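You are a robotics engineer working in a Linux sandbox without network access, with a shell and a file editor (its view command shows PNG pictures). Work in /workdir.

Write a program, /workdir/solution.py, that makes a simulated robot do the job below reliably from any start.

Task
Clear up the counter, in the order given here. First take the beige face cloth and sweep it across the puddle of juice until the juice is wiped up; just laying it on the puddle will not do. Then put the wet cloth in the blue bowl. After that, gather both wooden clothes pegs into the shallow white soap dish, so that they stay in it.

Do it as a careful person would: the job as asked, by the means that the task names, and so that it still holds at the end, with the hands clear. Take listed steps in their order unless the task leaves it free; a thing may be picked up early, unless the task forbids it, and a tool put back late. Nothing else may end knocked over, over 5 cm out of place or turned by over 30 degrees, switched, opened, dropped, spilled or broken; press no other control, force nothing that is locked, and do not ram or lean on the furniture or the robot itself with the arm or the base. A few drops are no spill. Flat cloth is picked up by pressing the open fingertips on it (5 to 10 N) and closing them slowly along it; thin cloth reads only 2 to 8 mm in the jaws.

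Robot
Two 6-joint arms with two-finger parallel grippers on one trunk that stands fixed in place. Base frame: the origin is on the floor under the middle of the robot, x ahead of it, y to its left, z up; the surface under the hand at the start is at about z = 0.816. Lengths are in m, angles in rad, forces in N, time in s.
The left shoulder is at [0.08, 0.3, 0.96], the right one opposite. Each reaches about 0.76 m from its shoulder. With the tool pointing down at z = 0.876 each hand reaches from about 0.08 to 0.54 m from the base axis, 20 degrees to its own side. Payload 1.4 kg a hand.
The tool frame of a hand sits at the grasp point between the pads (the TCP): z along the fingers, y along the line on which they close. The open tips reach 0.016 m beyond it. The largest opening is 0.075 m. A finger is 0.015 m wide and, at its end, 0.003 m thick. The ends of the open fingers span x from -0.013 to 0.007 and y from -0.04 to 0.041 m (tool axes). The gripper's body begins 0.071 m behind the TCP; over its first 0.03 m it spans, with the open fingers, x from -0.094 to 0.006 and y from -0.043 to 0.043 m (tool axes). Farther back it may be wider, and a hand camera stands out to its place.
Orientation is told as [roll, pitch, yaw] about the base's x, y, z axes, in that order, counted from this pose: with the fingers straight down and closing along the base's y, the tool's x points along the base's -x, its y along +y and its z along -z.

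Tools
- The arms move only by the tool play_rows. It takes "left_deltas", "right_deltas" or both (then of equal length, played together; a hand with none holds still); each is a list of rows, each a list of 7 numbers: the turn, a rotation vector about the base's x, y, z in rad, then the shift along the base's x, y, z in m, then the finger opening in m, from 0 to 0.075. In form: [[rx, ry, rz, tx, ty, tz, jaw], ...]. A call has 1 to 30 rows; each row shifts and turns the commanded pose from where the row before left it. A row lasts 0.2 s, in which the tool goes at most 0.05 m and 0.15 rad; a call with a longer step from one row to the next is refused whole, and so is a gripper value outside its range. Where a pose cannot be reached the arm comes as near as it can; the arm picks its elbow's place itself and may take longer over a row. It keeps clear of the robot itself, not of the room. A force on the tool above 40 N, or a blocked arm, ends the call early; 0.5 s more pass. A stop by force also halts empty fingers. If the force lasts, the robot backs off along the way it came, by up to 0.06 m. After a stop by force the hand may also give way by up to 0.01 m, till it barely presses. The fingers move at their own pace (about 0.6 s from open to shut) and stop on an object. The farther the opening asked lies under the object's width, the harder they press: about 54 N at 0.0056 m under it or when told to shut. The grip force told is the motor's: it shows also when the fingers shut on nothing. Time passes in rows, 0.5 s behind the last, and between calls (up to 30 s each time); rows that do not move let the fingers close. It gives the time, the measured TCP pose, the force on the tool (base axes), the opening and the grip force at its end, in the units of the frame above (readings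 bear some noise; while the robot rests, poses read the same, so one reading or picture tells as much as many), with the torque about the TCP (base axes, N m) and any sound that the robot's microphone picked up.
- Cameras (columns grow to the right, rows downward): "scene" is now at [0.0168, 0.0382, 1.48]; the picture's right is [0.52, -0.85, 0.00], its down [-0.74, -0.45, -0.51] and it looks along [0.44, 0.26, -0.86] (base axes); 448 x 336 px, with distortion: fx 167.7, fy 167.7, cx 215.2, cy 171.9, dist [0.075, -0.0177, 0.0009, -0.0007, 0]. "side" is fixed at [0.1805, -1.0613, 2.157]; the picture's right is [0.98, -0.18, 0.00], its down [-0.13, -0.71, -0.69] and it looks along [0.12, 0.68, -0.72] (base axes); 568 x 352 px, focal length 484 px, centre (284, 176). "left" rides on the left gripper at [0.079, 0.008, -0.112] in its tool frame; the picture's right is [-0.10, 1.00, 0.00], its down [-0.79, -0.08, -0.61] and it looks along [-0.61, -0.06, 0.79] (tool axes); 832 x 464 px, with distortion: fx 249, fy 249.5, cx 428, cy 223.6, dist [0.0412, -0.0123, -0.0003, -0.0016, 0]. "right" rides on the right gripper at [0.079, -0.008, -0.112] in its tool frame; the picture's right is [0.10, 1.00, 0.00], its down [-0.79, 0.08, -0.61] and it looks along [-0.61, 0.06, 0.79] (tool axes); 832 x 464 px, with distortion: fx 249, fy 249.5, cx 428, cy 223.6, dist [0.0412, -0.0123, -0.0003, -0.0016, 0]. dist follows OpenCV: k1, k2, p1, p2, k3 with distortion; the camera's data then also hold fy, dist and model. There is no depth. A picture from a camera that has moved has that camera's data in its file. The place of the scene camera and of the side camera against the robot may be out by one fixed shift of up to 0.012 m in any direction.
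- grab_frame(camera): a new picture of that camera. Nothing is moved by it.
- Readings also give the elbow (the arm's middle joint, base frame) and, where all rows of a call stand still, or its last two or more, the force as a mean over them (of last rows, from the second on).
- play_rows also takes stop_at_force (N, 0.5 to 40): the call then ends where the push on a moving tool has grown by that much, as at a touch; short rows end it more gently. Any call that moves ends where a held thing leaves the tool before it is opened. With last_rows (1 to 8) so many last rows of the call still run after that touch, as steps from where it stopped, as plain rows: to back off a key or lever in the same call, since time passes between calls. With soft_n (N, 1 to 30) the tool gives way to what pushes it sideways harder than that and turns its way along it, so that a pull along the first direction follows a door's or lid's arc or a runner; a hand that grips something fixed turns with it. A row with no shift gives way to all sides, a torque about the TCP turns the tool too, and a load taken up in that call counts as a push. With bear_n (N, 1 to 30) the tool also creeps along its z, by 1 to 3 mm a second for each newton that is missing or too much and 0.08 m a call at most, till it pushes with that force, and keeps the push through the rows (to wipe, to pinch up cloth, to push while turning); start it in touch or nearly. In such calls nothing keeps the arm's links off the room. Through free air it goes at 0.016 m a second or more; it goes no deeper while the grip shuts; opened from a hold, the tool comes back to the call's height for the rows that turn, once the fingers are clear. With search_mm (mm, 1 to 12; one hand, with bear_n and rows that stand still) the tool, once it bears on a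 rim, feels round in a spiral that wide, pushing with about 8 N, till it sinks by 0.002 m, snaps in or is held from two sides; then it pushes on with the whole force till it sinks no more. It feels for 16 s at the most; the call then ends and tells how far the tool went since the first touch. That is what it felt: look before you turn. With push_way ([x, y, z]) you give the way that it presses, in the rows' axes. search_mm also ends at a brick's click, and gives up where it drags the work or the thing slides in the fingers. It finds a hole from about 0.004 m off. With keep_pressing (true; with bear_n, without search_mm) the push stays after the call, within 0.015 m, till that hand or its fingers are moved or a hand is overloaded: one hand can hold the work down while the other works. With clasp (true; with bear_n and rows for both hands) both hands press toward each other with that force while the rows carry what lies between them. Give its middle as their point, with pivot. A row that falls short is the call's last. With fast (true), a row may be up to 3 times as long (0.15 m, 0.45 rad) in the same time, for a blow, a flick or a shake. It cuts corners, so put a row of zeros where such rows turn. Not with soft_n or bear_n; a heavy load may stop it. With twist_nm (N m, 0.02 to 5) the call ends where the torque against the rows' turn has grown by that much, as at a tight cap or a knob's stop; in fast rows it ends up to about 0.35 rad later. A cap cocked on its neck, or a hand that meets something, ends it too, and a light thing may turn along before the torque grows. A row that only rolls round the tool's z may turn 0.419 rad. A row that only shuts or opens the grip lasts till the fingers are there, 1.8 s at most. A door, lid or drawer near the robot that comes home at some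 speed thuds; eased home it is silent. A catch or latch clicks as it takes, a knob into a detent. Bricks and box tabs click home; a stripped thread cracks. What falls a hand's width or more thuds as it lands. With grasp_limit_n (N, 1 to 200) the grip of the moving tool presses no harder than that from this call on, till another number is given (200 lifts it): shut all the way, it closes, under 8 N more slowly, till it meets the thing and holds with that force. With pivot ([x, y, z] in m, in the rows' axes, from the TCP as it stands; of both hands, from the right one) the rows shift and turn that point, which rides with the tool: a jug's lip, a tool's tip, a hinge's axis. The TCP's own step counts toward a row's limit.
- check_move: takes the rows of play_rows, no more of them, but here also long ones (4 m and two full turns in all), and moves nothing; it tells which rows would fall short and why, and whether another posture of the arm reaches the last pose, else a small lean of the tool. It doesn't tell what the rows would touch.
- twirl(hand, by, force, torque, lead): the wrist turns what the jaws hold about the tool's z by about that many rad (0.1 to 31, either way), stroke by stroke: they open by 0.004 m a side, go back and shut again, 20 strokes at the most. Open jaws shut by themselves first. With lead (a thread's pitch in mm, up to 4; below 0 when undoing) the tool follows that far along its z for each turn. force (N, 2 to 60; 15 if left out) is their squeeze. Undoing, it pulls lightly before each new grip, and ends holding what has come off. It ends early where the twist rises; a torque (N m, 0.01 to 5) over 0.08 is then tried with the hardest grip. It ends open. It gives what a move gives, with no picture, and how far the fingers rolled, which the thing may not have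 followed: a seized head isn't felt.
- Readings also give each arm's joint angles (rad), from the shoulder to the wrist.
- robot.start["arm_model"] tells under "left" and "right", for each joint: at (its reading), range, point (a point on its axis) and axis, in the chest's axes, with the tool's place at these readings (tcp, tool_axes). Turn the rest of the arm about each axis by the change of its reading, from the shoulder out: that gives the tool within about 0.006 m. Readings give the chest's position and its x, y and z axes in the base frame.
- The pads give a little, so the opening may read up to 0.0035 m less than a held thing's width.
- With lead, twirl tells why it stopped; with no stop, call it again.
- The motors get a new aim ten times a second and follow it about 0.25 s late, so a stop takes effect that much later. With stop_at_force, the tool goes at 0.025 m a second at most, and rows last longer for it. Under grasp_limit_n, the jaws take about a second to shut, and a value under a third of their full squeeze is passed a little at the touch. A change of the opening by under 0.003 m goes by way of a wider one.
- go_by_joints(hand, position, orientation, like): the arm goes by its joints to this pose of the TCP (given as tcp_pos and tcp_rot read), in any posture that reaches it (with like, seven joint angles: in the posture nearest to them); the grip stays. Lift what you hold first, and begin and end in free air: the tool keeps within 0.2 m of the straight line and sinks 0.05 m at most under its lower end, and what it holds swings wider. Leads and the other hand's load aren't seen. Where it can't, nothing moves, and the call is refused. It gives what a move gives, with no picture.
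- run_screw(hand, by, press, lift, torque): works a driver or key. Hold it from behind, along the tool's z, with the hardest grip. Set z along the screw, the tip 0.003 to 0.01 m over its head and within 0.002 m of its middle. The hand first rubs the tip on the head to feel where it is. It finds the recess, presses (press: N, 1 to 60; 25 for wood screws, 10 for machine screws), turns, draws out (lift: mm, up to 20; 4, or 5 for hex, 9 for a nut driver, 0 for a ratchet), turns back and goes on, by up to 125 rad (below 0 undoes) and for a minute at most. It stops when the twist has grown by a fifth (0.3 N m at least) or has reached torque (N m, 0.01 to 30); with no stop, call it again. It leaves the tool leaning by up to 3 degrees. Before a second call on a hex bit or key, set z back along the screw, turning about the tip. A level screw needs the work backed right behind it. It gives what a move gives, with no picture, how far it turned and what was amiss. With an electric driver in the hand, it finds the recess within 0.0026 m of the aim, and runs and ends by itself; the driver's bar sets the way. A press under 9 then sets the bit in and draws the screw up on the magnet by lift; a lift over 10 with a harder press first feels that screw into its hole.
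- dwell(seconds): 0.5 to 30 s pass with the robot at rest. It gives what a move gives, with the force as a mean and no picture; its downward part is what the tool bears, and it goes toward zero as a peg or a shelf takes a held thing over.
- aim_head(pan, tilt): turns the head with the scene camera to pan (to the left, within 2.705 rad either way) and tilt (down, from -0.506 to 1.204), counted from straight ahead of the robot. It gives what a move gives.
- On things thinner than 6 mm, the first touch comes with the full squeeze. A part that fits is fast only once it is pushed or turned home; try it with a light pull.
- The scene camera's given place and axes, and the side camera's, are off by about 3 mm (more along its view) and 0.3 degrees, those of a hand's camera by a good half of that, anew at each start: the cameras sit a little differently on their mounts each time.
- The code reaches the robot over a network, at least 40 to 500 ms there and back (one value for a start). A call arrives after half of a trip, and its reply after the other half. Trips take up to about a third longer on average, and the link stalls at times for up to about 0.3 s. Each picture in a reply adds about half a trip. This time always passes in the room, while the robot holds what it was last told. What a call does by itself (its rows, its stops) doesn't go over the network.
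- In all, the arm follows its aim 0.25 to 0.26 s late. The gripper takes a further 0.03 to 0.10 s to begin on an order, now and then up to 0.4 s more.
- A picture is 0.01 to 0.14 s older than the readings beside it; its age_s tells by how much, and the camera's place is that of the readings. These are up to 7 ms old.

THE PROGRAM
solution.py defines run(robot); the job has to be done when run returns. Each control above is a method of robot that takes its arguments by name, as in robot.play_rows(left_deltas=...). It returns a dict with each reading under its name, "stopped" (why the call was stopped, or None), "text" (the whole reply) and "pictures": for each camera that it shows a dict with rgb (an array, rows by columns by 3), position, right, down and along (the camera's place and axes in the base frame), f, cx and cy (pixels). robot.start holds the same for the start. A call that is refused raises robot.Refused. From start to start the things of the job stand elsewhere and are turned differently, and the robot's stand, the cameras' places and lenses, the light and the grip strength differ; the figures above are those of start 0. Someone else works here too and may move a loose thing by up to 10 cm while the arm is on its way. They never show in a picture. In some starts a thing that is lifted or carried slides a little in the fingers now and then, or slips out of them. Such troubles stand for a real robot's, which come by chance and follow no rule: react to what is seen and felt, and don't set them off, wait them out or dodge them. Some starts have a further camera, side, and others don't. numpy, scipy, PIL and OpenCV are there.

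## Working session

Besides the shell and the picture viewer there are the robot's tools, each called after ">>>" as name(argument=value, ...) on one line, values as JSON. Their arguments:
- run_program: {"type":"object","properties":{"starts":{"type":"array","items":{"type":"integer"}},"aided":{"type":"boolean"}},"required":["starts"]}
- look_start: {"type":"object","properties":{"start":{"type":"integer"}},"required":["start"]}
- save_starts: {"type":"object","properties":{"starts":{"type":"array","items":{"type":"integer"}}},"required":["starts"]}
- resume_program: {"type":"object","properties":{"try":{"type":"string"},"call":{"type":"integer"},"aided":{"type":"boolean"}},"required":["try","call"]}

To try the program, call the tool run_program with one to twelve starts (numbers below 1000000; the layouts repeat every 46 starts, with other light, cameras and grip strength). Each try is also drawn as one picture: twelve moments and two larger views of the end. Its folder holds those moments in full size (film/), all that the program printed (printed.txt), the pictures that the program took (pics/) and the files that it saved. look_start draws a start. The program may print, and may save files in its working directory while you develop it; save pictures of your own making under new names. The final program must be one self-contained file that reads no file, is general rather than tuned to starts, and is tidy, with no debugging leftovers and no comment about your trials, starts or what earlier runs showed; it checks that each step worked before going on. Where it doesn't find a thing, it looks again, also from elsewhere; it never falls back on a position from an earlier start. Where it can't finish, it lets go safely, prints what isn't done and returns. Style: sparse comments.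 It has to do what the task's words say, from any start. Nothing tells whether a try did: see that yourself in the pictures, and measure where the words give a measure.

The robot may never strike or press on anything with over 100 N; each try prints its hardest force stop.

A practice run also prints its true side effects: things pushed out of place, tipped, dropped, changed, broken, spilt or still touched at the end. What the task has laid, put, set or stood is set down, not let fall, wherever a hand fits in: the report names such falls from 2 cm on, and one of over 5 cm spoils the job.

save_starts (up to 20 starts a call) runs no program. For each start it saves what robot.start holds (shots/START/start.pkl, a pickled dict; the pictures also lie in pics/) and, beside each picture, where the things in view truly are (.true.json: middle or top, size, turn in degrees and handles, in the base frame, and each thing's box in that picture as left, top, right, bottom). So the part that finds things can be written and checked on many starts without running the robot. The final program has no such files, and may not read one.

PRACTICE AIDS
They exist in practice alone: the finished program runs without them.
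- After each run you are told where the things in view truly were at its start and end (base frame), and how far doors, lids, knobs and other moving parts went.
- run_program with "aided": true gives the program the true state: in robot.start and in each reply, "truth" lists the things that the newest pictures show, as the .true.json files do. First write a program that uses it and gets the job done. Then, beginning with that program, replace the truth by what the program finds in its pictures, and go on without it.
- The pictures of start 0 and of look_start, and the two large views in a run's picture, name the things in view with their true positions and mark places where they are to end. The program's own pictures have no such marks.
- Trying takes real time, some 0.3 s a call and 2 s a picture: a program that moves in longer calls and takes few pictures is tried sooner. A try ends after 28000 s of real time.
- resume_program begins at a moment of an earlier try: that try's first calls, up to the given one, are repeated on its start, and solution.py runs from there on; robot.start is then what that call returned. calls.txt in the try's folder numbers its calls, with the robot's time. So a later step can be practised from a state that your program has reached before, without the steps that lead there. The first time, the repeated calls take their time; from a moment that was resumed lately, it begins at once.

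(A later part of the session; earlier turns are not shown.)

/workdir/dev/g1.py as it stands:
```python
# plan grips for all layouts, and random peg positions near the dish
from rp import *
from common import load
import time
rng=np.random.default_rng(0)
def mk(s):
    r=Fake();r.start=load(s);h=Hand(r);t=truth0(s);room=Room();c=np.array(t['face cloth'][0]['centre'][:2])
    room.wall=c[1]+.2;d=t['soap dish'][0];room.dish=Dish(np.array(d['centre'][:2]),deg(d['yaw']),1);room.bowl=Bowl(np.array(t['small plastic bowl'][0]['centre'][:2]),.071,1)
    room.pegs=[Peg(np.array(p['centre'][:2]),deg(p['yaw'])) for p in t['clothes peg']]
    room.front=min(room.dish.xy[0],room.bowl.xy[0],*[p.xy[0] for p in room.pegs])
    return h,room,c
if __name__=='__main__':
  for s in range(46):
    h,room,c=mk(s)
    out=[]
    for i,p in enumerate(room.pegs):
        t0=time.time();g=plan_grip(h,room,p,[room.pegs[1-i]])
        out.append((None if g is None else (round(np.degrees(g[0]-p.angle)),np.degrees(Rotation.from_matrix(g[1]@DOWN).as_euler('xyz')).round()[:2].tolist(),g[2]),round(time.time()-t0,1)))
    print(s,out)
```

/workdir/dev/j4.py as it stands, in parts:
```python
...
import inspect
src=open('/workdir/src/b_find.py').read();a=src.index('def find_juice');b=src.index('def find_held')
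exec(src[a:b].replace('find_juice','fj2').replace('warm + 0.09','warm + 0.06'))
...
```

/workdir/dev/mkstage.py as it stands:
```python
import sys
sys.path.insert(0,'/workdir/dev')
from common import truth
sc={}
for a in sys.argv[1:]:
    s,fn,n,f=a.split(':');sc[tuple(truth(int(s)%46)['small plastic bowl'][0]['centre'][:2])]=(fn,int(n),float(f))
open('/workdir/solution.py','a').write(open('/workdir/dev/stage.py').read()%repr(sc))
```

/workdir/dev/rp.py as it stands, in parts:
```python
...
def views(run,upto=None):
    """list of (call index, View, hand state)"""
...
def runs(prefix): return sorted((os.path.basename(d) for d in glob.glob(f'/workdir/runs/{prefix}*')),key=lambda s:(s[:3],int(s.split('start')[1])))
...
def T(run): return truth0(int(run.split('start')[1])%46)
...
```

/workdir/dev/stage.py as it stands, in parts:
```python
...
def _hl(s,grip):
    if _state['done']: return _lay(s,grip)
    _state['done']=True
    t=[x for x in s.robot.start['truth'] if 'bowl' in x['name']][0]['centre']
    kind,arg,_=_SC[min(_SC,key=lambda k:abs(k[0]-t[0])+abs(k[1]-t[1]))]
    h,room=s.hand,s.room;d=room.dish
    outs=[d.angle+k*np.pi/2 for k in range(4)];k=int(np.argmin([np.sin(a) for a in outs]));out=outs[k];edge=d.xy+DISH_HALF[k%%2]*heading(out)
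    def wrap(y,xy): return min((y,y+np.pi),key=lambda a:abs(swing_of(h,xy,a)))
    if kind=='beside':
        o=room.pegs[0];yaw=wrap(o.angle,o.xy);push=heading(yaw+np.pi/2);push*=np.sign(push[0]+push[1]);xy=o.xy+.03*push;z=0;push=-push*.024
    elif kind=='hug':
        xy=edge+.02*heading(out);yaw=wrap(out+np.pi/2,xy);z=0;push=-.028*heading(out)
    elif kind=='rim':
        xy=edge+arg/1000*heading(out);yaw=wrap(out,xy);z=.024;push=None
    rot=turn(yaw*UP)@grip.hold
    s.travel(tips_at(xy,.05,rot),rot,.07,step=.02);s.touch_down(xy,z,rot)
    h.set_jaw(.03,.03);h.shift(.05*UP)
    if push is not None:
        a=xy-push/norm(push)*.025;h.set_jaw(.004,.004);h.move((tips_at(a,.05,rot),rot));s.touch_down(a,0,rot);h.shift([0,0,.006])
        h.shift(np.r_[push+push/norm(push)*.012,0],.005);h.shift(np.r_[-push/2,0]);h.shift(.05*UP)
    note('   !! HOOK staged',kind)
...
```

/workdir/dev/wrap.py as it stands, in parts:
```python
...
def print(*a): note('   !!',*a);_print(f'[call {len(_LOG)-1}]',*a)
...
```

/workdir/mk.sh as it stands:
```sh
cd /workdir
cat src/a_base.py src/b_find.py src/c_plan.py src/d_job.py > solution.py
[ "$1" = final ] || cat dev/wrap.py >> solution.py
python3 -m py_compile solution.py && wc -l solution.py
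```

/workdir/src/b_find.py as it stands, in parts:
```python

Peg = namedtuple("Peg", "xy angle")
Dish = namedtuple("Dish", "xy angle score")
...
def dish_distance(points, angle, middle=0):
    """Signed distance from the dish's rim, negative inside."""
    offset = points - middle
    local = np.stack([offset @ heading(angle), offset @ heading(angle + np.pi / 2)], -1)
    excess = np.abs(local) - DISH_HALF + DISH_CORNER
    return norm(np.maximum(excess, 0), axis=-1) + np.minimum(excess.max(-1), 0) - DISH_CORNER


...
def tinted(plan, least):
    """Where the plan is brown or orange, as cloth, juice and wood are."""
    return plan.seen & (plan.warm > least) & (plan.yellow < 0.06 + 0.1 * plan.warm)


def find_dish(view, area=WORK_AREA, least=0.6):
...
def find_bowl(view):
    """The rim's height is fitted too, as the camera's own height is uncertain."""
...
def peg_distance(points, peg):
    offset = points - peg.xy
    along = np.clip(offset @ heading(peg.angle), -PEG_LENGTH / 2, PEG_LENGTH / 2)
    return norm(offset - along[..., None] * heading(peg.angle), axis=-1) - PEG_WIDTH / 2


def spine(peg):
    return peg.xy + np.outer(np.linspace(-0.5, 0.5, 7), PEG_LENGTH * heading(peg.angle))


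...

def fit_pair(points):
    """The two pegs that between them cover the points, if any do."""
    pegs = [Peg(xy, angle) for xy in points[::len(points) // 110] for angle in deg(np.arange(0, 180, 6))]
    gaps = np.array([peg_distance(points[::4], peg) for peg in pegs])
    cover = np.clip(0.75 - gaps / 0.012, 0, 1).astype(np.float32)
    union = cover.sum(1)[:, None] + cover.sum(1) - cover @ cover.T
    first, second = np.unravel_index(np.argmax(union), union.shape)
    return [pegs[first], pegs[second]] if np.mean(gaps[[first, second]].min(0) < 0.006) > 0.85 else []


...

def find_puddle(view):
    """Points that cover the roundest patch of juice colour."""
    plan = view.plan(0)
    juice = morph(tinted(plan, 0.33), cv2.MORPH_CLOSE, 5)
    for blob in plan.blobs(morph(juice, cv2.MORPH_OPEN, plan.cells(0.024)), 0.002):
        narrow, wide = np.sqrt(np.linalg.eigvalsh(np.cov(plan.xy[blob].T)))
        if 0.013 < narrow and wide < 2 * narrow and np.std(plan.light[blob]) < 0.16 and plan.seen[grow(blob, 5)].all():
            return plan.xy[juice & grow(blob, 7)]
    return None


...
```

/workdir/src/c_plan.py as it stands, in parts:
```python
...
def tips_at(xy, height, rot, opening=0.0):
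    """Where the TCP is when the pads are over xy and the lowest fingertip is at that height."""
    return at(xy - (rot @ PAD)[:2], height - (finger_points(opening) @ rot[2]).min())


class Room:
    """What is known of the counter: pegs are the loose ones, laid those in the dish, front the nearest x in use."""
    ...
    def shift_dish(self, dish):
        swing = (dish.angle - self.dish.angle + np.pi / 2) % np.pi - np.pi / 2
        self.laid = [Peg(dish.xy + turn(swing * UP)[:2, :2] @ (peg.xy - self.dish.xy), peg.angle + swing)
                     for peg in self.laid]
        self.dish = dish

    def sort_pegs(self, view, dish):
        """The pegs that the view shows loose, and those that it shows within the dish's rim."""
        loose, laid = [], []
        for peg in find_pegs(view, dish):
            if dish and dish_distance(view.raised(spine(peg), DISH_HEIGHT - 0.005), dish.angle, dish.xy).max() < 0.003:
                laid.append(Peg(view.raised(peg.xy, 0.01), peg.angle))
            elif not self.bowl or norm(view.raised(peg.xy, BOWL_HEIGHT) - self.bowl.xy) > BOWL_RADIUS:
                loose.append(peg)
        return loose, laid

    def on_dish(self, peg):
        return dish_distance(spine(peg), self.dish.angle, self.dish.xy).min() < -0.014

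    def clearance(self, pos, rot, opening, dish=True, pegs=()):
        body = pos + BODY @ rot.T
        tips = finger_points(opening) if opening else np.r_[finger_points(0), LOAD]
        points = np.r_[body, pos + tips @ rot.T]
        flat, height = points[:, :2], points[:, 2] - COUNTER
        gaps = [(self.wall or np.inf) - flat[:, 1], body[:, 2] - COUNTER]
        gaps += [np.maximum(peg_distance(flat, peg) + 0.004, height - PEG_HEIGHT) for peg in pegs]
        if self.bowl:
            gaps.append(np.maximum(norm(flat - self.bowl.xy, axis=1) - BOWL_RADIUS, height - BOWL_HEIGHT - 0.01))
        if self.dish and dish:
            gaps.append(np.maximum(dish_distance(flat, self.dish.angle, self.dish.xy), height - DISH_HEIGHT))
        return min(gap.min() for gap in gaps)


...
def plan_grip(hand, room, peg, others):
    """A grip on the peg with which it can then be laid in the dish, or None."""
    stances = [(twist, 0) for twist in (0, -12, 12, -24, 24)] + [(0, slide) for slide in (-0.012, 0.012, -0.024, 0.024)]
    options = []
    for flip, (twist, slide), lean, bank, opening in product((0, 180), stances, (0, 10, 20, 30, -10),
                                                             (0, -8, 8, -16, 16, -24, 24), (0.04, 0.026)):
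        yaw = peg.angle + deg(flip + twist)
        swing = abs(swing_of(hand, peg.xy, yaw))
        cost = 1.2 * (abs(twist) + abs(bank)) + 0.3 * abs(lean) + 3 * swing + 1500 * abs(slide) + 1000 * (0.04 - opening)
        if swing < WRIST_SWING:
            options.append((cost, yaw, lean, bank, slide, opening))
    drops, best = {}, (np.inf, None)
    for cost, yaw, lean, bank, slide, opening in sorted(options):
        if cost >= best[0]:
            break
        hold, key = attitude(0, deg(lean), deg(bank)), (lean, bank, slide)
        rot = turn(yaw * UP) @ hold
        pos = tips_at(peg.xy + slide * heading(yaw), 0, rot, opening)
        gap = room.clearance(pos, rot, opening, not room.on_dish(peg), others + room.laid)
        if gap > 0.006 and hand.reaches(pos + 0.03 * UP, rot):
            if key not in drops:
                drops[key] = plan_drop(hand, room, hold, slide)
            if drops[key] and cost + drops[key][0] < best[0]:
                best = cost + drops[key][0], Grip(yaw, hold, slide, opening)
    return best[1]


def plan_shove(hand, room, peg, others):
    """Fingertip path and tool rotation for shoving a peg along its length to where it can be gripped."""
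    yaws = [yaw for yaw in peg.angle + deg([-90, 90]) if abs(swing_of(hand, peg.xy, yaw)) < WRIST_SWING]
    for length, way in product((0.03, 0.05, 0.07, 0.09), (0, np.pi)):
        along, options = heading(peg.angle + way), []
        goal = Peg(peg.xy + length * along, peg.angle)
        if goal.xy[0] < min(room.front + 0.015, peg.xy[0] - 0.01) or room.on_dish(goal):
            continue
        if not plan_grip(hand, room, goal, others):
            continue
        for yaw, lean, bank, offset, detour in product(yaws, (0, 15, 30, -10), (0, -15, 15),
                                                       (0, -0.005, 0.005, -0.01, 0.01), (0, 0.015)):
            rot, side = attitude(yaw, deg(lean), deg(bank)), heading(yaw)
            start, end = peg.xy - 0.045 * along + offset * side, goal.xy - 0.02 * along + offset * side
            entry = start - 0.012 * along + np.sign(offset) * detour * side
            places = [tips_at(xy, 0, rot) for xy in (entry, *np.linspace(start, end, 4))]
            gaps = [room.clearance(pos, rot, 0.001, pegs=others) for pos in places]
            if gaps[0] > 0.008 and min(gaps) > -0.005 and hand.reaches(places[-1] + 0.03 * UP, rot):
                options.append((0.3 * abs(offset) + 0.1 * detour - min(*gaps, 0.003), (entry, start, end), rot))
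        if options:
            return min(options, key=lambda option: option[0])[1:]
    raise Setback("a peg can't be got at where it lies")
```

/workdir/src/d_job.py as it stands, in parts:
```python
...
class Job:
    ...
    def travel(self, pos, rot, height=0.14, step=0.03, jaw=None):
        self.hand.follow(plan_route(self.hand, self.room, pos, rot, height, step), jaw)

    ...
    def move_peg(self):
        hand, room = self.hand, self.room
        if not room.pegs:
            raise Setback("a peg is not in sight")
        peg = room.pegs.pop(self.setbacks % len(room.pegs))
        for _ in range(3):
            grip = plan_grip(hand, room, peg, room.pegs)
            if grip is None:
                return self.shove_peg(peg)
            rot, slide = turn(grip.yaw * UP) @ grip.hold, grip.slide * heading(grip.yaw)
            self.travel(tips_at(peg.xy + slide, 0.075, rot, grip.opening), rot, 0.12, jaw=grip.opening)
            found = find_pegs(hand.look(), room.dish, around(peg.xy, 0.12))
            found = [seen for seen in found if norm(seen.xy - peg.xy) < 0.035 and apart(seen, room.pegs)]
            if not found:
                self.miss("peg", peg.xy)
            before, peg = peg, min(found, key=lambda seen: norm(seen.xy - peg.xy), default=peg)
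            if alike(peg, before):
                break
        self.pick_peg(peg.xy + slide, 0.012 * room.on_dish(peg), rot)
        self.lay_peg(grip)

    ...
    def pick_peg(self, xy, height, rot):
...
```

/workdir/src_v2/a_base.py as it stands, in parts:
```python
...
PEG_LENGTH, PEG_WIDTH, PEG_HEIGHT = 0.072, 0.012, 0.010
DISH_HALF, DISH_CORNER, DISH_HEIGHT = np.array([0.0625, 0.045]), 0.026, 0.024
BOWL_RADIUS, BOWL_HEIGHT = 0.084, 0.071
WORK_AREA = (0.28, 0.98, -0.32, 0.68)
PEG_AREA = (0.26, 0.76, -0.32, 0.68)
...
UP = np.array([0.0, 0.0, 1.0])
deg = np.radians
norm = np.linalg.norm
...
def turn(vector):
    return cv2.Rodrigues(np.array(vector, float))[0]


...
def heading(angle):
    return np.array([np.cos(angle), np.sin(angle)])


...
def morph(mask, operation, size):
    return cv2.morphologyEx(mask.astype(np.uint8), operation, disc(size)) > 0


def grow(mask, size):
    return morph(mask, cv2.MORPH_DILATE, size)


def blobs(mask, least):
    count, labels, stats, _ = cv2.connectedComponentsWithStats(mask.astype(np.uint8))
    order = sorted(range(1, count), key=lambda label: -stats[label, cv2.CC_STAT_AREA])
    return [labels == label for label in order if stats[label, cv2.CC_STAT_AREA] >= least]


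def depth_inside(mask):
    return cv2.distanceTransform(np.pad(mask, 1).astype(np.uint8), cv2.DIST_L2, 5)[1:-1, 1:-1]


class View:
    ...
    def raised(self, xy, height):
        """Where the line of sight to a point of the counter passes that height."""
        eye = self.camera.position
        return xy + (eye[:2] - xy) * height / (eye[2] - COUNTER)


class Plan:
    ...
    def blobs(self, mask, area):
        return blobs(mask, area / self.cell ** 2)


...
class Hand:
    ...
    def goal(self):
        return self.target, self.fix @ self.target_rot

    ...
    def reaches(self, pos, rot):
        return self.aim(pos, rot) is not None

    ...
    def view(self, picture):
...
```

View /workdir/dev/a.png

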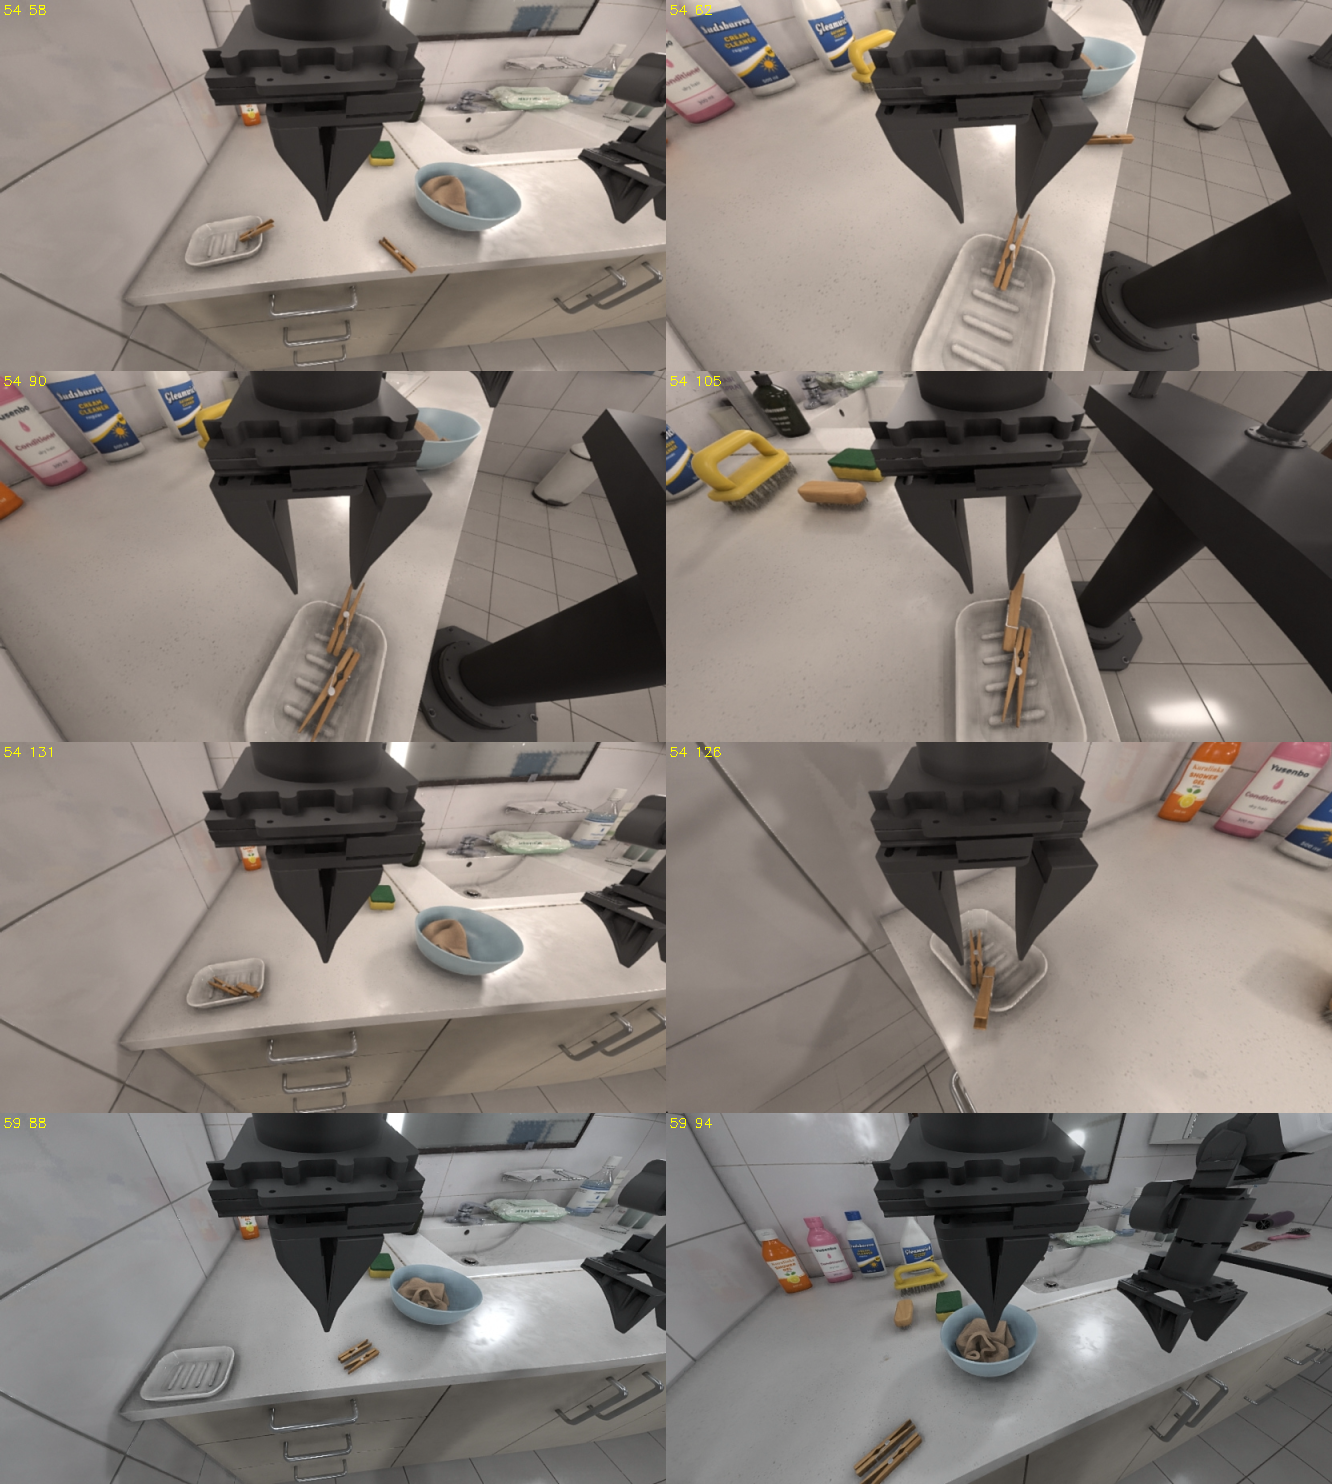

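```bash
cd /workdir/dev && cat > p1.py <<'EOF'
from rp import *
import collections
rows=[]
for run in runs('020')+runs('017'):
    t=T(run);nb=np.array(t['face cloth'][0]['centre'][:2])+[-.035,-.198]
    for v in views(run)[1:]:
        plan=v.plan(PEG_HEIGHT/2,PEG_AREA,.001);raw=tinted(plan,.24);wood=morph(raw,cv2.MORPH_CLOSE,9)
        for blob in plan.blobs(wood,1.2e-3):
            size=blob.sum()*1e-6
            if size>.0045 or np.median(plan.warm[blob])<.31 or not plan.seen[grow(blob,5)].all() or np.std(plan.light[blob])<.11: continue
            pts=plan.xy[blob];across,along=np.linalg.eigh(np.cov(pts.T))[1].T
            low,high=np.percentile(pts@np.c_[along,across],[.5,99.5],axis=0);L,W=high-low
            if L<.058 or (abs(L-.072)<.014 and W<.027 and size<.00175): continue
            core=depth_inside(blob)>3
            hp=plan.light-cv2.GaussianBlur(plan.light,(0,0),2.5)
            m=pts.mean(0);kind='brush' if norm(m-nb)<.06 else 'other'
            if not fit_pair(pts): kind+='-nofit'
            rows.append((kind,run[9:],v.call,m.round(2).tolist(),round(size*1e4),round(L*1e3),round(W*1e3),round(raw[blob].mean(),2),round(float(np.std(hp[core])),3),round(float(np.std(plan.warm[core])),3)))
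pickle.dump(rows,open('/tmp/p1.pkl','wb'))
for k in sorted({r[0] for r in rows}):
    R=[r for r in rows if r[0]==k];A=np.array([r[4:] for r in R]);print(k,len(R));print(np.percentile(A,[0,10,50,90,100],axis=0))
for r in rows:
    if r[1]=='59' and r[0].startswith('other'): print(r)
EOF
timeout 580 python3 p1.py
```

```text
brush 120
[[ 20.     58.     35.      0.89    0.009   0.023]
 [ 22.     62.     43.      0.969   0.01    0.03 ]
 [ 27.     71.     51.      1.      0.015   0.048]
 [ 37.     90.     58.      1.      0.03    0.081]
 [ 43.    105.     99.      1.      0.049   0.133]]
brush-nofit 1
[[43.    88.    63.     0.98   0.035  0.088]
 [43.    88.    63.     0.98   0.035  0.088]
 [43.    88.    63.     0.98   0.035  0.088]
 [43.    88.    63.     0.98   0.035  0.088]
 [43.    88.    63.     0.98   0.035  0.088]]
other 61
[[ 16.     73.     17.      0.79    0.043   0.088]
 [ 18.     73.     25.      0.8     0.097   0.112]
 [ 26.     75.     40.      0.9     0.156   0.149]
 [ 33.    115.     53.      0.97    0.216   0.21 ]
 [ 39.    152.     61.      0.98    0.219   0.215]]
('other', '59', 88, [0.44, 0.15], 28, 74, 40, np.float64(0.83), 0.164, 0.181)
('other', '59', 90, [0.44, 0.14], 25, 73, 39, np.float64(0.8), 0.196, 0.186)
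('other', '59', 96, [0.44, 0.15], 25, 74, 38, np.float64(0.82), 0.161, 0.16)
('other', '59', 98, [0.44, 0.14], 30, 75, 41, np.float64(0.8), 0.218, 0.212)
('other', '59', 102, [0.44, 0.15], 28, 73, 40, np.float64(0.83), 0.168, 0.186)
('other', '59', 104, [0.44, 0.14], 25, 73, 39, np.float64(0.81), 0.197, 0.183)
('other', '59', 110, [0.44, 0.15], 26, 74, 38, np.float64(0.79), 0.155, 0.177)
('other', '59', 112, [0.44, 0.14], 30, 75, 41, np.float64(0.81), 0.219, 0.213)
('other', '59', 116, [0.44, 0.15], 29, 73, 40, np.float64(0.82), 0.162, 0.189)
('other', '59', 118, [0.44, 0.14], 26, 74, 39, np.float64(0.8), 0.2, 0.19)
('other', '59', 124, [0.44, 0.15], 25, 74, 38, np.float64(0.82), 0.169, 0.164)
('other', '59', 126, [0.44, 0.14], 30, 75, 41, np.float64(0.81), 0.219, 0.21)
('other', '59', 130, [0.44, 0.15], 29, 73, 40, np.float64(0.81), 0.161, 0.19)
('other', '59', 132, [0.44, 0.14], 26, 73, 39, np.float64(0.8), 0.201, 0.196)
('other', '59', 138, [0.44, 0.15], 25, 74, 38, np.float64(0.81), 0.153, 0.165)
('other', '59', 140, [0.44, 0.14], 30, 75, 42, np.float64(0.82), 0.216, 0.211)
('other', '59', 144, [0.44, 0.15], 28, 73, 40, np.float64(0.84), 0.163, 0.178)
('other', '59', 146, [0.44, 0.14], 26, 73, 39, np.float64(0.81), 0.195, 0.189)
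('other', '59', 152, [0.44, 0.15], 26, 74, 38, np.float64(0.8), 0.157, 0.175)
('other', '59', 154, [0.44, 0.14], 30, 75, 41, np.float64(0.8), 0.216, 0.215)
('other', '59', 158, [0.44, 0.15], 28, 73, 40, np.float64(0.83), 0.169, 0.182)
('other', '59', 160, [0.44, 0.14], 25, 73, 39, np.float64(0.82), 0.201, 0.183)
('other', '59', 166, [0.44, 0.15], 26, 74, 38, np.float64(0.8), 0.157, 0.178)
('other', '59', 168, [0.44, 0.14], 30, 75, 41, np.float64(0.8), 0.217, 0.212)
('other', '59', 172, [0.44, 0.15], 29, 73, 40, np.float64(0.81), 0.16, 0.186)
('other', '59', 174, [0.44, 0.14], 25, 73, 39, np.float64(0.81), 0.204, 0.187)
('other', '59', 180, [0.44, 0.15], 26, 74, 38, np.float64(0.8), 0.152, 0.178)
('other', '59', 182, [0.44, 0.14], 30, 75, 42, np.float64(0.81), 0.217, 0.211)
```

```bash
cd /workdir && cp -r src src_v3 && python3 - <<'EOF'
p='src/b_find.py';s=open(p).read()
s=s.replace('Peg = namedtuple("Peg", "xy angle")','Peg = namedtuple("Peg", "xy angle lift", defaults=[0])')
a=s.index('def fit_pair');b=s.index('def find_puddle')
new='''def fit_pegs(points):
    """The one or two pegs that cover the points, if any do."""
    pegs = [Peg(xy, angle) for xy in points[::len(points) // 110] for angle in deg(np.arange(0, 180, 6))]
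    gaps = np.array([peg_distance(points[::4], peg) for peg in pegs])
    cover = np.clip(0.75 - gaps / 0.012, 0, 1).astype(np.float32)
    single = cover.sum(1)
    union = single[:, None] + single - cover @ cover.T
    best = np.unravel_index(np.argmax(union), union.shape) if union.max() > 1.4 * single.max() else [single.argmax()]
    return [pegs[index] for index in best] if np.mean(gaps[list(best)].min(0) < 0.006) > 0.85 else []


def lift_of(view, dish, points):
    """How high over the counter the wood at these points lies: on it, in the dish or leaning on the rim."""
    if not dish:
        return 0
    gaps = dish_distance(view.raised(points, DISH_HEIGHT - PEG_HEIGHT / 2), dish.angle, dish.xy)
    inmost, outmost = np.percentile(gaps, [2, 98])
    return 0 if inmost > -0.008 else IN_DISH if outmost < 0.004 else ON_RIM


def find_pegs(view, dish, area=PEG_AREA):
    """Slim patches of wood colour, and broader ones that are finely streaked as two pegs together are."""
    plan = view.plan(PEG_HEIGHT / 2, area, 0.001)
    wood = tinted(plan, 0.24)
    broad = grow(morph(morph(wood, cv2.MORPH_CLOSE, 3), cv2.MORPH_OPEN, 35), 5)
    streaks = plan.light - cv2.GaussianBlur(plan.light, (0, 0), 2.5)
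    pegs = []
    for blob in plan.blobs(morph(wood & ~broad, cv2.MORPH_CLOSE, 9), 4e-4):
        if np.std(plan.light[blob]) < 0.11 or np.median(plan.warm[blob]) < 0.31 or not plan.seen[grow(blob, 5)].all():
            continue
        lift = lift_of(view, dish, plan.xy[blob])
        points = view.raised(plan.xy[blob], lift)
        across, along = np.linalg.eigh(np.cov(points.T))[1].T
        low, high = np.percentile(points @ np.c_[along, across], [0.5, 99.5], axis=0)
        length, width = high - low
        size = len(points) * (plan.cell * np.ptp(points) / np.ptp(plan.xy[blob])) ** 2
        if abs(length - PEG_LENGTH) < 0.014 and width < 0.027 and size < 0.0016:
            middle = along * (low[0] + high[0]) / 2 + across * (points @ across).mean()
            pegs.append(Peg(middle, np.arctan2(along[1], along[0]), lift))
        elif 0.001 < size < 0.0045 and length > PEG_LENGTH - 0.014:
            if lift or np.std(streaks[depth_inside(blob) > 3]) > 0.08:
                for peg in fit_pegs(points):
                    own = lift_of(view, dish, plan.xy[blob][peg_distance(points, peg) < 0.003])
                    pegs.append(Peg(view.raised(peg.xy, own - lift), peg.angle, own))
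    return pegs


'''
s=s[:a]+new+s[b:]
s=s.replace("size = len(points) * (plan.cell * np.ptp(points) / np.ptp(plan.xy[blob])) ** 2","size = len(points) * (plan.cell * np.std(points[:, 0]) / np.std(plan.xy[blob][:, 0])) ** 2")
open(p,'w').write(s)
p='src/a_base.py';s=open(p).read()
s=s.replace("BOWL_RADIUS, BOWL_HEIGHT =","IN_DISH, ON_RIM = 0.009, 0.022\nBOWL_RADIUS, BOWL_HEIGHT =")
open(p,'w').write(s)
p='src/c_plan.py';s=open(p).read()
a=s.index('    def sort_pegs');b=s.index('    def clearance')
s=s[:a]+'''    def sort_pegs(self, view, dish):
        """The pegs that the view shows loose, and those that it shows within the dish's rim."""
        pegs = [peg for peg in find_pegs(view, dish)
                if not self.bowl or norm(view.raised(peg.xy, BOWL_HEIGHT) - self.bowl.xy) > BOWL_RADIUS or peg.lift]
        return [peg for peg in pegs if peg.lift != IN_DISH], [peg for peg in pegs if peg.lift == IN_DISH]

'''+s[b:]
s=s.replace("""        self.laid = [Peg(dish.xy + turn(swing * UP)[:2, :2] @ (peg.xy - self.dish.xy), peg.angle + swing)
""","""        self.laid = [Peg(dish.xy + turn(swing * UP)[:2, :2] @ (peg.xy - self.dish.xy), peg.angle + swing, IN_DISH)
""")
s=s.replace("height - PEG_HEIGHT) for peg in pegs]","height - PEG_HEIGHT - peg.lift) for peg in pegs]")
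s=s.replace("""        pos = tips_at(peg.xy + slide * heading(yaw), 0, rot, opening)
        gap = room.clearance(pos, rot, opening, not room.on_dish(peg), others + room.laid)""","""        pos = tips_at(peg.xy + slide * heading(yaw), peg.lift, rot, opening)
        gap = room.clearance(pos, rot, opening, not peg.lift, others + room.laid)""")
s=s.replace("""        if goal.xy[0] < min(room.front + 0.015, peg.xy[0] - 0.01) or room.on_dish(goal):
            continue
        if not plan_grip(hand, room, goal, others):
            continue
""","""        too_near = goal.xy[0] < min(room.front + 0.015, peg.xy[0] - 0.01)
        blocked = dish_distance(spine(goal), room.dish.angle, room.dish.xy).min() < -0.014
        if too_near or blocked or not plan_grip(hand, room, goal, others):
            continue
""")
open(p,'w').write(s)
p='src/d_job.py';s=open(p).read()
s=s.replace("self.travel(tips_at(peg.xy + slide, 0.075, rot, grip.opening)","self.travel(tips_at(peg.xy + slide, 0.075 + peg.lift, rot, grip.opening)")
s=s.replace("self.pick_peg(peg.xy + slide, 0.012 * room.on_dish(peg), rot)","self.pick_peg(peg.xy + slide, peg.lift, rot)")
open(p,'w').write(s)
EOF
grep -n on_dish src/*.py; cat > dev/p2.py <<'EOF'
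# old vs new peg finder on logged views
from rp import *
old={}
for f in sorted(glob.glob('/workdir/src_v3/[a-c]_*.py')): exec(compile(open(f).read(),f,'exec'),old)
OUT=[]
_l=lift_of
def lift_of(view,dish,points):
    r=_l(view,dish,points)
    if r: OUT.append((CUR,round(float(np.percentile(dish_distance(view.raised(points,.019),dish.angle,dish.xy),98)),4)))
    return r
f=lambda ps:[[round(float(x),3) for x in np.hstack(p)] for p in ps]
n=0
for run in sum((runs(p) for p in sys.argv[1:]),[]):
    notes={int(l.split()[0]):l for l in open(f'/workdir/runs/{run}/notes.txt') if 'grab_frame' in l}
    dish=bowl=None
    for v in views(run)[1:]:
        kind=notes[v.call].split()[-1]
        if 'look_from' in kind:
            d=find_dish(v);dish=d or dish;bowl=bowl or find_bowl(v)
        elif not('move_peg' in kind and 'lay' not in kind or 'juice_left' in kind): continue
        CUR=(run[9:],v.call);ro=old['Room']();ro.bowl=bowl;rn=Room();rn.bowl=bowl
        a,b=ro.sort_pegs(v,dish),rn.sort_pegs(v,dish);n+=1
        same=all(len(x)==len(y) and all(min(norm(p.xy-q.xy) for q in y)<.005 for p in x) for x,y in zip(a,b))
        if not same and not(CUR[0]=='59' and v.call>99): print(CUR,kind[-22:],'old',f(a[0]),f(a[1]),'new',f(b[0]),f(b[1]),flush=True)
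print(n,'views');OUT.sort(key=lambda o:-o[1]);print([o for o in OUT if o[0][0] not in('54','55')][:14]);print([o for o in OUT if o[0][0] in('54','55')])
EOF
cd dev; timeout 580 python3 p2.py 020
```

```text
('54', 58) /survey/look_from/look old [[0.484, 0.341, 2.152], [0.404, 0.088, -2.654]] [] new [[0.466, 0.334, 2.152, 0.022], [0.404, 0.088, -2.654, 0.0]] []
('54', 60) /survey/look_from/look old [[0.48, 0.342, 2.05], [0.405, 0.087, -2.652]] [] new [[0.466, 0.334, 2.05, 0.022], [0.405, 0.087, -2.652, 0.0]] []
('54', 67) /survey/look_from/look old [[0.484, 0.341, 2.149], [0.404, 0.088, -2.651]] [] new [[0.466, 0.334, 2.149, 0.022], [0.404, 0.088, -2.651, 0.0]] []
('54', 69) /survey/look_from/look old [[0.48, 0.342, 2.048]] [] new [[0.467, 0.334, 2.048, 0.022]] []
('54', 86) /survey/look_from/look old [[0.481, 0.344, 2.199]] [[0.447, 0.398, 1.466]] new [[0.463, 0.336, 2.199, 0.022]] [[0.448, 0.399, 1.361, 0.009]]
('54', 88) /survey/look_from/look old [[0.472, 0.355, 2.094]] [[0.449, 0.391, 1.466]] new [[0.459, 0.346, 2.094, 0.022]] [[0.449, 0.391, 1.466, 0.009]]
('54', 101) /survey/look_from/look old [[0.474, 0.334, 1.676]] [[0.453, 0.383, 1.257]] new [[0.456, 0.326, 1.676, 0.022]] [[0.453, 0.383, 1.257, 0.009]]
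('54', 103) /survey/look_from/look old [[0.469, 0.334, 1.571]] [[0.454, 0.381, 1.257]] new [[0.457, 0.343, 1.571, 0.022]] [[0.454, 0.381, 1.361, 0.009]]
('54', 118) /survey/look_from/look old [[0.455, 0.362, 1.047]] [[0.45, 0.387, 1.047]] new [] [[0.448, 0.374, 1.257, 0.009]]
('54', 120) /survey/look_from/look old [[0.443, 0.363, 1.257]] [[0.456, 0.382, 1.257]] new [] [[0.45, 0.375, 1.152, 0.009]]
('54', 122) run/work/move_peg/look old [[0.429, 0.359, 0.524]] [[0.446, 0.388, 0.942]] new [] []
('54', 124) run/work/move_peg/look old [[0.438, 0.348, 0.838]] [[0.452, 0.392, 1.047]] new [[0.439, 0.367, 1.152, 0.022]] []
('54', 131) /survey/look_from/look old [[0.445, 0.359, 1.361]] [[0.454, 0.38, 1.361]] new [] [[0.449, 0.371, 1.257, 0.009]]
('54', 133) /survey/look_from/look old [[0.453, 0.357, 0.838]] [[0.451, 0.384, 1.047]] new [[0.44, 0.363, 1.152, 0.022]] []
('55', 55) /survey/look_from/look old [[0.487, 0.422, 1.152], [0.505, 0.435, 1.152], [0.395, 0.274, 0.949]] [] new [[0.477, 0.412, 1.047, 0.022], [0.395, 0.274, 0.949, 0.0]] []
('55', 57) /survey/look_from/look old [[0.486, 0.421, 1.257], [0.501, 0.437, 1.257]] [] new [[0.475, 0.415, 1.152, 0.022]] []
('55', 59) run/work/move_peg/look old [[0.489, 0.418, 1.293]] [] new [[0.483, 0.408, 1.293, 0.022]] []
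('55', 64) /survey/look_from/look old [[0.489, 0.422, 1.152], [0.505, 0.437, 1.152], [0.395, 0.274, 0.948]] [] new [[0.477, 0.415, 1.047, 0.022], [0.395, 0.274, 0.948, 0.0]] []
('55', 66) /survey/look_from/look old [[0.485, 0.418, 1.257], [0.501, 0.44, 1.257]] [] new [[0.477, 0.413, 1.152, 0.022]] []
('55', 68) run/work/move_peg/look old [[0.488, 0.417, 1.317]] [] new [[0.484, 0.408, 1.317, 0.022]] []
('55', 73) /survey/look_from/look old [[0.488, 0.42, 1.152], [0.503, 0.435, 1.152], [0.395, 0.274, 0.949]] [] new [[0.477, 0.412, 1.047, 0.022], [0.395, 0.274, 0.949, 0.0]] []
('55', 75) /survey/look_from/look old [[0.486, 0.42, 1.257], [0.499, 0.429, 1.257]] [] new [[0.478, 0.416, 1.152, 0.022]] []
('55', 93) /survey/look_from/look old [[0.494, 0.423, 1.047]] [[0.483, 0.485, 1.571]] new [[0.475, 0.41, 1.047, 0.022]] [[0.483, 0.485, 1.571, 0.009]]
('55', 95) /survey/look_from/look old [[0.493, 0.426, 1.152]] [[0.484, 0.485, 1.571]] new [[0.478, 0.412, 1.152, 0.022]] [[0.484, 0.485, 1.571, 0.009]]
('59', 88) /survey/look_from/look old [] [] new [[0.431, 0.142, 2.094, 0.0], [0.449, 0.152, 2.094, 0.0]] []
('59', 90) /survey/look_from/look old [] [] new [[0.428, 0.143, 2.094, 0.0], [0.449, 0.152, 2.094, 0.0]] []
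('59', 96) /survey/look_from/look old [] [] new [[0.431, 0.145, 2.094, 0.0], [0.447, 0.158, 2.094, 0.0]] []
('59', 98) /survey/look_from/look old [] [] new [[0.431, 0.141, 2.094, 0.0], [0.451, 0.147, 2.094, 0.0]] []
154 views
[]
[]
```

```bash
cd /workdir/dev && python3 - <<'EOF'
s=open('p2.py').read()
s=s.replace("f=lambda ps:","""import rp;rp.lift_of=lift_of
RAT=[]
_f=fit_pegs
def fit_pegs(points):
    pegs = [Peg(xy, angle) for xy in points[::len(points) // 110] for angle in deg(np.arange(0, 180, 6))]
    gaps = np.array([peg_distance(points[::4], peg) for peg in pegs])
    cover = np.clip(0.75 - gaps / 0.012, 0, 1).astype(np.float32)
    single = cover.sum(1);union = single[:, None] + single - cover @ cover.T
    al=np.linalg.eigh(np.cov(points.T))[1].T[1]
    RAT.append((*CUR,round(float(union.max()/single.max()),2),int(np.ptp(points@al)*1e3),round(float(np.mean(gaps[single.argmax()]<.006)),2)))
    return _f(points)
rp.fit_pegs=fit_pegs
f=lambda ps:""")
s+="print([r for r in RAT if not(r[0]=='59' and r[1]>99)])\n"
s=s.replace("if not same and","if not same and not os.environ.get('Q') and")
open('p2.py','w').write(s)
EOF
(Q=1 timeout 580 python3 p2.py 020 > /tmp/o1 &) ; timeout 570 python3 p2.py 017 019 | cut -c1-900; cat /tmp/o1
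```

```text
('64', 89) /survey/look_from/look old [] [[0.533, 0.37, 2.094], [0.551, 0.39, 2.094]] new [] [[0.529, 0.372, 2.155, 0.009]]
('69', 73) move_peg/pick_peg/look old [[0.434, 0.189, -2.968]] [[0.478, 0.441, 0.314], [0.481, 0.43, 0.314]] new [[0.434, 0.189, -2.968, 0.0]] [[0.483, 0.439, 0.314, 0.009]]
('86', 67) move_peg/pick_peg/look old [[0.446, 0.198, -3.136]] [[0.515, 0.442, 0.419], [0.519, 0.456, 0.419]] new [[0.446, 0.198, -3.136, 0.0]] [[0.519, 0.449, 0.524, 0.009]]
('124', 24) h/wipe/juice_left/look old [[0.453, 0.148, 1.402]] [[0.477, 0.382, 2.094], [0.495, 0.388, 2.094]] new [[0.453, 0.148, 1.402, 0.0]] []
154 views
[(('52', 107), -0.0032), (('52', 89), -0.0103), (('52', 103), -0.0125), (('51', 91), -0.014), (('51', 111), -0.0141), (('51', 95), -0.0142), (('52', 91), -0.0152), (('52', 105), -0.0152), (('56', 101), -0.0153), (('51', 113), -0.0156), (('56', 122), -0.016), (('51', 93), -0.0162), (('56', 122), -0.0165), (('56', 124), -0.0165)]
[(('55', 73), 0.0507), (('55', 55), 0.0505), (('55', 93), 0.0501), (('55', 64), 0.0499), (('55', 73), 0.0498), (('55', 55), 0.0497), (('55', 57), 0.0488), (('55', 66), 0.0487), (('55', 93), 0.0487), (('55', 59), 0.0484), (('55', 66), 0.048), (('55', 95), 0.0474), (('55', 75), 0.0473), (('55', 95), 0.0473), (('55', 57), 0.0471), (('55', 64), 0.047), (('55', 68), 0.047), (('55', 75), 0.0437), (('54', 58), 0.0215), (('54', 67), 0.0214), (('54', 60), 0.0205), (('54', 86), 0.0199), (('54', 88), 0.0199), (('54', 88), 0.0194), (('54', 69), 0.019), (('54', 86), 0.019), (('54', 101), 0.0166), (('54', 103), 0.0164), (('54', 122), 0.0156), (('54', 103), 0.0149), (('54', 101), 0.0145), (('54', 124), 0.0136), (('54', 133), 0.0104), (('54', 120), 0.0094), (('54', 118), 0.0082), (('54', 131), 0.0081), (('54', 71), 0.007), (('54', 133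), 0.0065), (('54', 124), 0.006), (('54', 131), 0.0032), (('54', 118), 0.0018), (('54', 120), -0.0007), (('54', 86), -0.012), (('55', 106), -0.0121), (('54', 101), -0.0124), (('55', 110), -0.0132), (('55', 120), -0.0139), (('55', 120), -0.0143), (('55', 122), -0.0144), (('54', 88), -0.0149), (('55', 122), -0.0159), (('54', 103), -0.016), (('55', 95), -0.016), (('55', 120), -0.0161), (('55', 93), -0.0162), (('55', 122), -0.0179)]
[('52', 125, 1.98, 75, 0.49), ('54', 86, 1.55, 124, 0.71), ('54', 88, 1.51, 123, 0.72), ('54', 101, 1.48, 111, 0.76), ('54', 103, 1.42, 111, 0.81), ('54', 118, 1.28, 101, 0.92), ('54', 120, 1.26, 104, 0.93), ('54', 122, 1.33, 101, 0.85), ('54', 124, 1.29, 107, 0.89), ('54', 131, 1.25, 101, 0.94), ('54', 133, 1.25, 103, 0.93), ('55', 55, 1.2, 95, 0.99), ('55', 57, 1.2, 91, 1.0), ('55', 64, 1.2, 96, 0.99), ('55', 66, 1.14, 91, 1.0), ('55', 73, 1.2, 96, 1.0), ('55', 75, 1.17, 91, 0.98), ('55', 93, 1.87, 145, 0.55), ('55', 95, 1.77, 144, 0.62), ('55', 120, 1.83, 89, 0.55), ('55', 122, 1.65, 89, 0.63), ('56', 122, 1.96, 81, 0.51), ('56', 124, 1.99, 80, 0.51), ('59', 88, 1.81, 77, 0.6), ('59', 90, 1.86, 77, 0.6), ('59', 96, 1.87, 76, 0.58), ('59', 98, 1.81, 78, 0.6)]
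```

```bash
cd /workdir && python3 - <<'EOF'
p='src/b_find.py';s=open(p).read()
s=s.replace("""    broad = grow(morph(morph(wood, cv2.MORPH_CLOSE, 3), cv2.MORPH_OPEN, 35), 5)
""","""    broad = grow(morph(morph(wood, cv2.MORPH_CLOSE, 3), cv2.MORPH_OPEN, 35), 5)
    if dish:
        broad &= dish_distance(plan.xy, dish.angle, dish.xy) > 0.01
""")
s=s.replace("union.max() > 1.4 * single.max()","union.max() > 1.24 * single.max()")
open(p,'w').write(s)
EOF
cd dev; (timeout 575 python3 p2.py 019 018_start8 018_start9 > /tmp/o1 &) ; timeout 570 python3 p2.py 017 | cut -c1-1500; sleep 20; cut -c1-1500 /tmp/o1
```

```text
('124', 24) h/wipe/juice_left/look old [[0.453, 0.148, 1.402]] [[0.477, 0.382, 2.094], [0.495, 0.388, 2.094]] new [[0.453, 0.148, 1.402, 0.0]] []
162 views
[(('114', 24), 0.0394), (('64', 24), 0.0128), (('72', 23), 0.0019), (('114', 62), -0.0056), (('66', 60), -0.0068), (('91', 61), -0.0082), (('65', 63), -0.0085), (('91', 80), -0.0086), (('73', 73), -0.0087), (('65', 82), -0.0089), (('65', 65), -0.0093), (('86', 67), -0.0095), (('91', 80), -0.0096), (('66', 76), -0.0098)]
[]
[('64', 89, 1.8, 73, 0.51), ('64', 91, 1.85, 73, 0.51), ('65', 82, 1.92, 80, 0.53), ('69', 73, 1.32, 82, 0.95), ('72', 23, 1.72, 76, 0.51), ('72', 78, 1.93, 89, 0.53), ('72', 80, 1.94, 87, 0.54), ('73', 91, 1.79, 79, 0.56), ('73', 93, 1.78, 81, 0.57), ('86', 67, 1.29, 87, 0.96), ('91', 80, 1.93, 87, 0.51)]
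('88', 23) h/wipe/juice_left/look old [[0.463, 0.058, -2.59], [0.522, 0.308, -2.932], [0.456, 0.22, 1.794]] [] new [[0.53, 0.315, 0.314, 0.0], [0.533, 0.304, 0.105, 0.0], [0.463, 0.058, -2.59, 0.0], [0.456, 0.22, 1.794, 0.0]] []
('80', 114) eg/seek/look_from/look old [[0.529, 0.363, 2.618], [0.534, 0.348, 2.827]] [] new [[0.523, 0.366, 2.618, 0.0], [0.54, 0.346, 2.932, 0.0]] []
('80', 138) /survey/look_from/look old [[0.522, 0.35, 3.076]] [[0.503, 0.41, 2.488]] new [[0.522, 0.35, 3.076, 0.0]] [[0.5, 0.405, 2.513, 0.009], [0.507, 0.417, 2.513, 0.009]]
```

```bash
cd /workdir && python3 - <<'EOF'
p='src/b_find.py';s=open(p).read()
a=s.index("    best = np.unravel_index(np.argmax(union)");b=s.index("def lift_of")
s=s[:a]+"""    for chosen in ([single.argmax()], list(np.unravel_index(union.argmax(), union.shape))):
        if np.mean(gaps[chosen].min(0) < 0.006) > 0.88:
            return [pegs[index] for index in chosen]
    return []


"""+s[b:]
open(p,'w').write(s)
EOF
cd dev; cat > g3.py <<'EOF'
from g1 import *
for s in range(0,46,4):
    h,room,c=mk(s);o=room.pegs[0];out=[]
    for sep,st in ((.014,0),(.02,.01),(.014,.03),(.026,0)):
        p=Peg(o.xy+sep*heading(o.angle+np.pi/2)+st*heading(o.angle),o.angle);r=[]
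        for a,b in((p,o),(o,p)):
            g=plan_grip(h,room,a,[b])
            if g: r.append(f'g{g.slide},{g.opening}')
            else:
                try: (e,x,y),rot=plan_shove(h,room,a,[b]);r.append(f's{norm(y-x)-.025:.2f}')
                except Setback: r.append('NONE')
        out.append(r)
    print(s,out,flush=True)
EOF
timeout 570 python3 g3.py
```

```text
0 [['g0,0.04', 'g0,0.04'], ['g0,0.04', 'g0,0.04'], ['g0,0.04', 'g0,0.04'], ['g0,0.026', 'g0,0.026']]
4 [['s0.05', 'g0,0.04'], ['s0.05', 'g0,0.04'], ['s0.03', 'g0,0.04'], ['g0,0.026', 'g0,0.026']]
8 [['g0,0.04', 'g0,0.04'], ['s0.05', 'g0,0.04'], ['g0,0.04', 'g0,0.04'], ['g0,0.026', 'g0,0.026']]
12 [['g0,0.04', 'g0,0.04'], ['g0,0.04', 'g0,0.04'], ['g0,0.04', 'g0,0.04'], ['g0,0.026', 'g0,0.026']]
16 [['g0,0.04', 'g0,0.04'], ['g0,0.04', 'g0,0.04'], ['g0,0.04', 'g0,0.04'], ['g0,0.026', 'g0,0.026']]
20 [['g0,0.04', 'g0,0.04'], ['g0,0.04', 'g0,0.04'], ['g0,0.04', 'g0,0.04'], ['g0,0.026', 'g0,0.026']]
24 [['g0,0.04', 'g0,0.04'], ['g0,0.04', 'g0,0.04'], ['g0,0.04', 'g0,0.04'], ['g0,0.026', 'g0,0.026']]
28 [['g0,0.04', 'g0,0.04'], ['g0,0.04', 'g0,0.04'], ['g0,0.04', 'g0,0.04'], ['g0,0.026', 'g0,0.026']]
32 [['g0,0.04', 'g0,0.04'], ['g0,0.04', 'g0,0.04'], ['g0,0.04', 'g0,0.04'], ['g0,0.026', 'g0,0.026']]
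36 [['g0,0.04', 'g0,0.04'], ['g0,0.04', 'g0,0.04'], ['g0,0.04', 'g0,0.04'], ['g0,0.026', 'g0,0.026']]
40 [['g0,0.04', 'g0,0.04'], ['g0,0.04', 'g0,0.04'], ['g0,0.04', 'g0,0.04'], ['g0,0.026', 'g0,0.026']]
44 [['g0,0.04', 'g0,0.04'], ['g0,0.04', 'g0,0.04'], ['g0,0.04', 'g0,0.04'], ['g0,0.026', 'g0,0.026']]
```

```bash
cd /workdir && python3 - <<'EOF'
p='src/c_plan.py';s=open(p).read()
old=s[s.index("        rot = turn(yaw * UP) @ hold\n        pos = tips_at(peg.xy + slide"):s.index("            if key not in drops")]
new="""        rot, xy = turn(yaw * UP) @ hold, peg.xy + slide * heading(yaw)
        gaps = (room.clearance(tips_at(xy, peg.lift, rot, width), rot, width, not peg.lift, others + room.laid)
                for width in (opening, 0.02))
        if all(gap > 0.006 for gap in gaps) and hand.reaches(tips_at(xy, 0.03, rot), rot):
"""
s=s.replace(old,new)
open(p,'w').write(s)
EOF
cd dev; timeout 570 python3 g3.py
```

```text
0 [['s0.03', 's0.03'], ['g0,0.04', 'g0,0.04'], ['g0.024,0.04', 'g-0.024,0.04'], ['g0,0.026', 'g0,0.026']]
4 [['s0.05', 's0.03'], ['s0.05', 'g0,0.04'], ['s0.03', 'g-0.024,0.04'], ['g0,0.026', 'g0,0.026']]
8 [['s0.03', 's0.03'], ['s0.05', 'g0,0.04'], ['g-0.012,0.04', 'g0.024,0.04'], ['g0,0.026', 'g0,0.026']]
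12 [['s0.03', 's0.03'], ['g0,0.04', 'g0,0.04'], ['g0.024,0.04', 'g-0.012,0.04'], ['g0,0.026', 'g0,0.026']]
16 [['s0.03', 's0.03'], ['s0.03', 'g0,0.04'], ['g0.024,0.04', 'g0.024,0.04'], ['g0,0.026', 'g0,0.026']]
20 [['s0.03', 's0.03'], ['g0,0.04', 'g0,0.04'], ['g0.024,0.04', 'g-0.024,0.04'], ['g0,0.026', 'g0,0.026']]
24 [['s0.03', 's0.03'], ['s0.03', 'g0,0.04'], ['g0.024,0.04', 'g-0.024,0.04'], ['g0,0.026', 'g0,0.026']]
28 [['NONE', 'NONE'], ['g0,0.04', 'g0,0.04'], ['g-0.024,0.04', 'g0.024,0.026'], ['g0,0.026', 'g0,0.026']]
32 [['s0.03', 's0.03'], ['s0.03', 'g0,0.04'], ['g0.024,0.04', 'g0.024,0.04'], ['g0,0.026', 'g0,0.026']]
36 [['s0.03', 's0.03'], ['g0,0.04', 'g0,0.04'], ['g-0.024,0.04', 'g0.024,0.04'], ['g0,0.026', 'g0,0.026']]
40 [['s0.03', 's0.03'], ['g0,0.04', 'g0,0.04'], ['g0.024,0.04', 'g-0.024,0.04'], ['g0,0.026', 'g0,0.026']]
44 [['s0.05', 'NONE'], ['g0,0.04', 'NONE'], ['NONE', 'g-0.012,0.04'], ['g0,0.026', 'g0,0.026']]
```

```bash
cd /workdir && sed -i 's/push=-push\*.024/push=-push*(.024+arg\/1000)/' dev/stage.py; sh mk.sh; python3 dev/mkstage.py 54:rim:-8:0 53:rim:-14:0 57:rim:-2:0 59:beside:0:0 56:beside:16:0 58:beside:16:0; python3 -m py_compile solution.py
```

```text
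1211 solution.py
```

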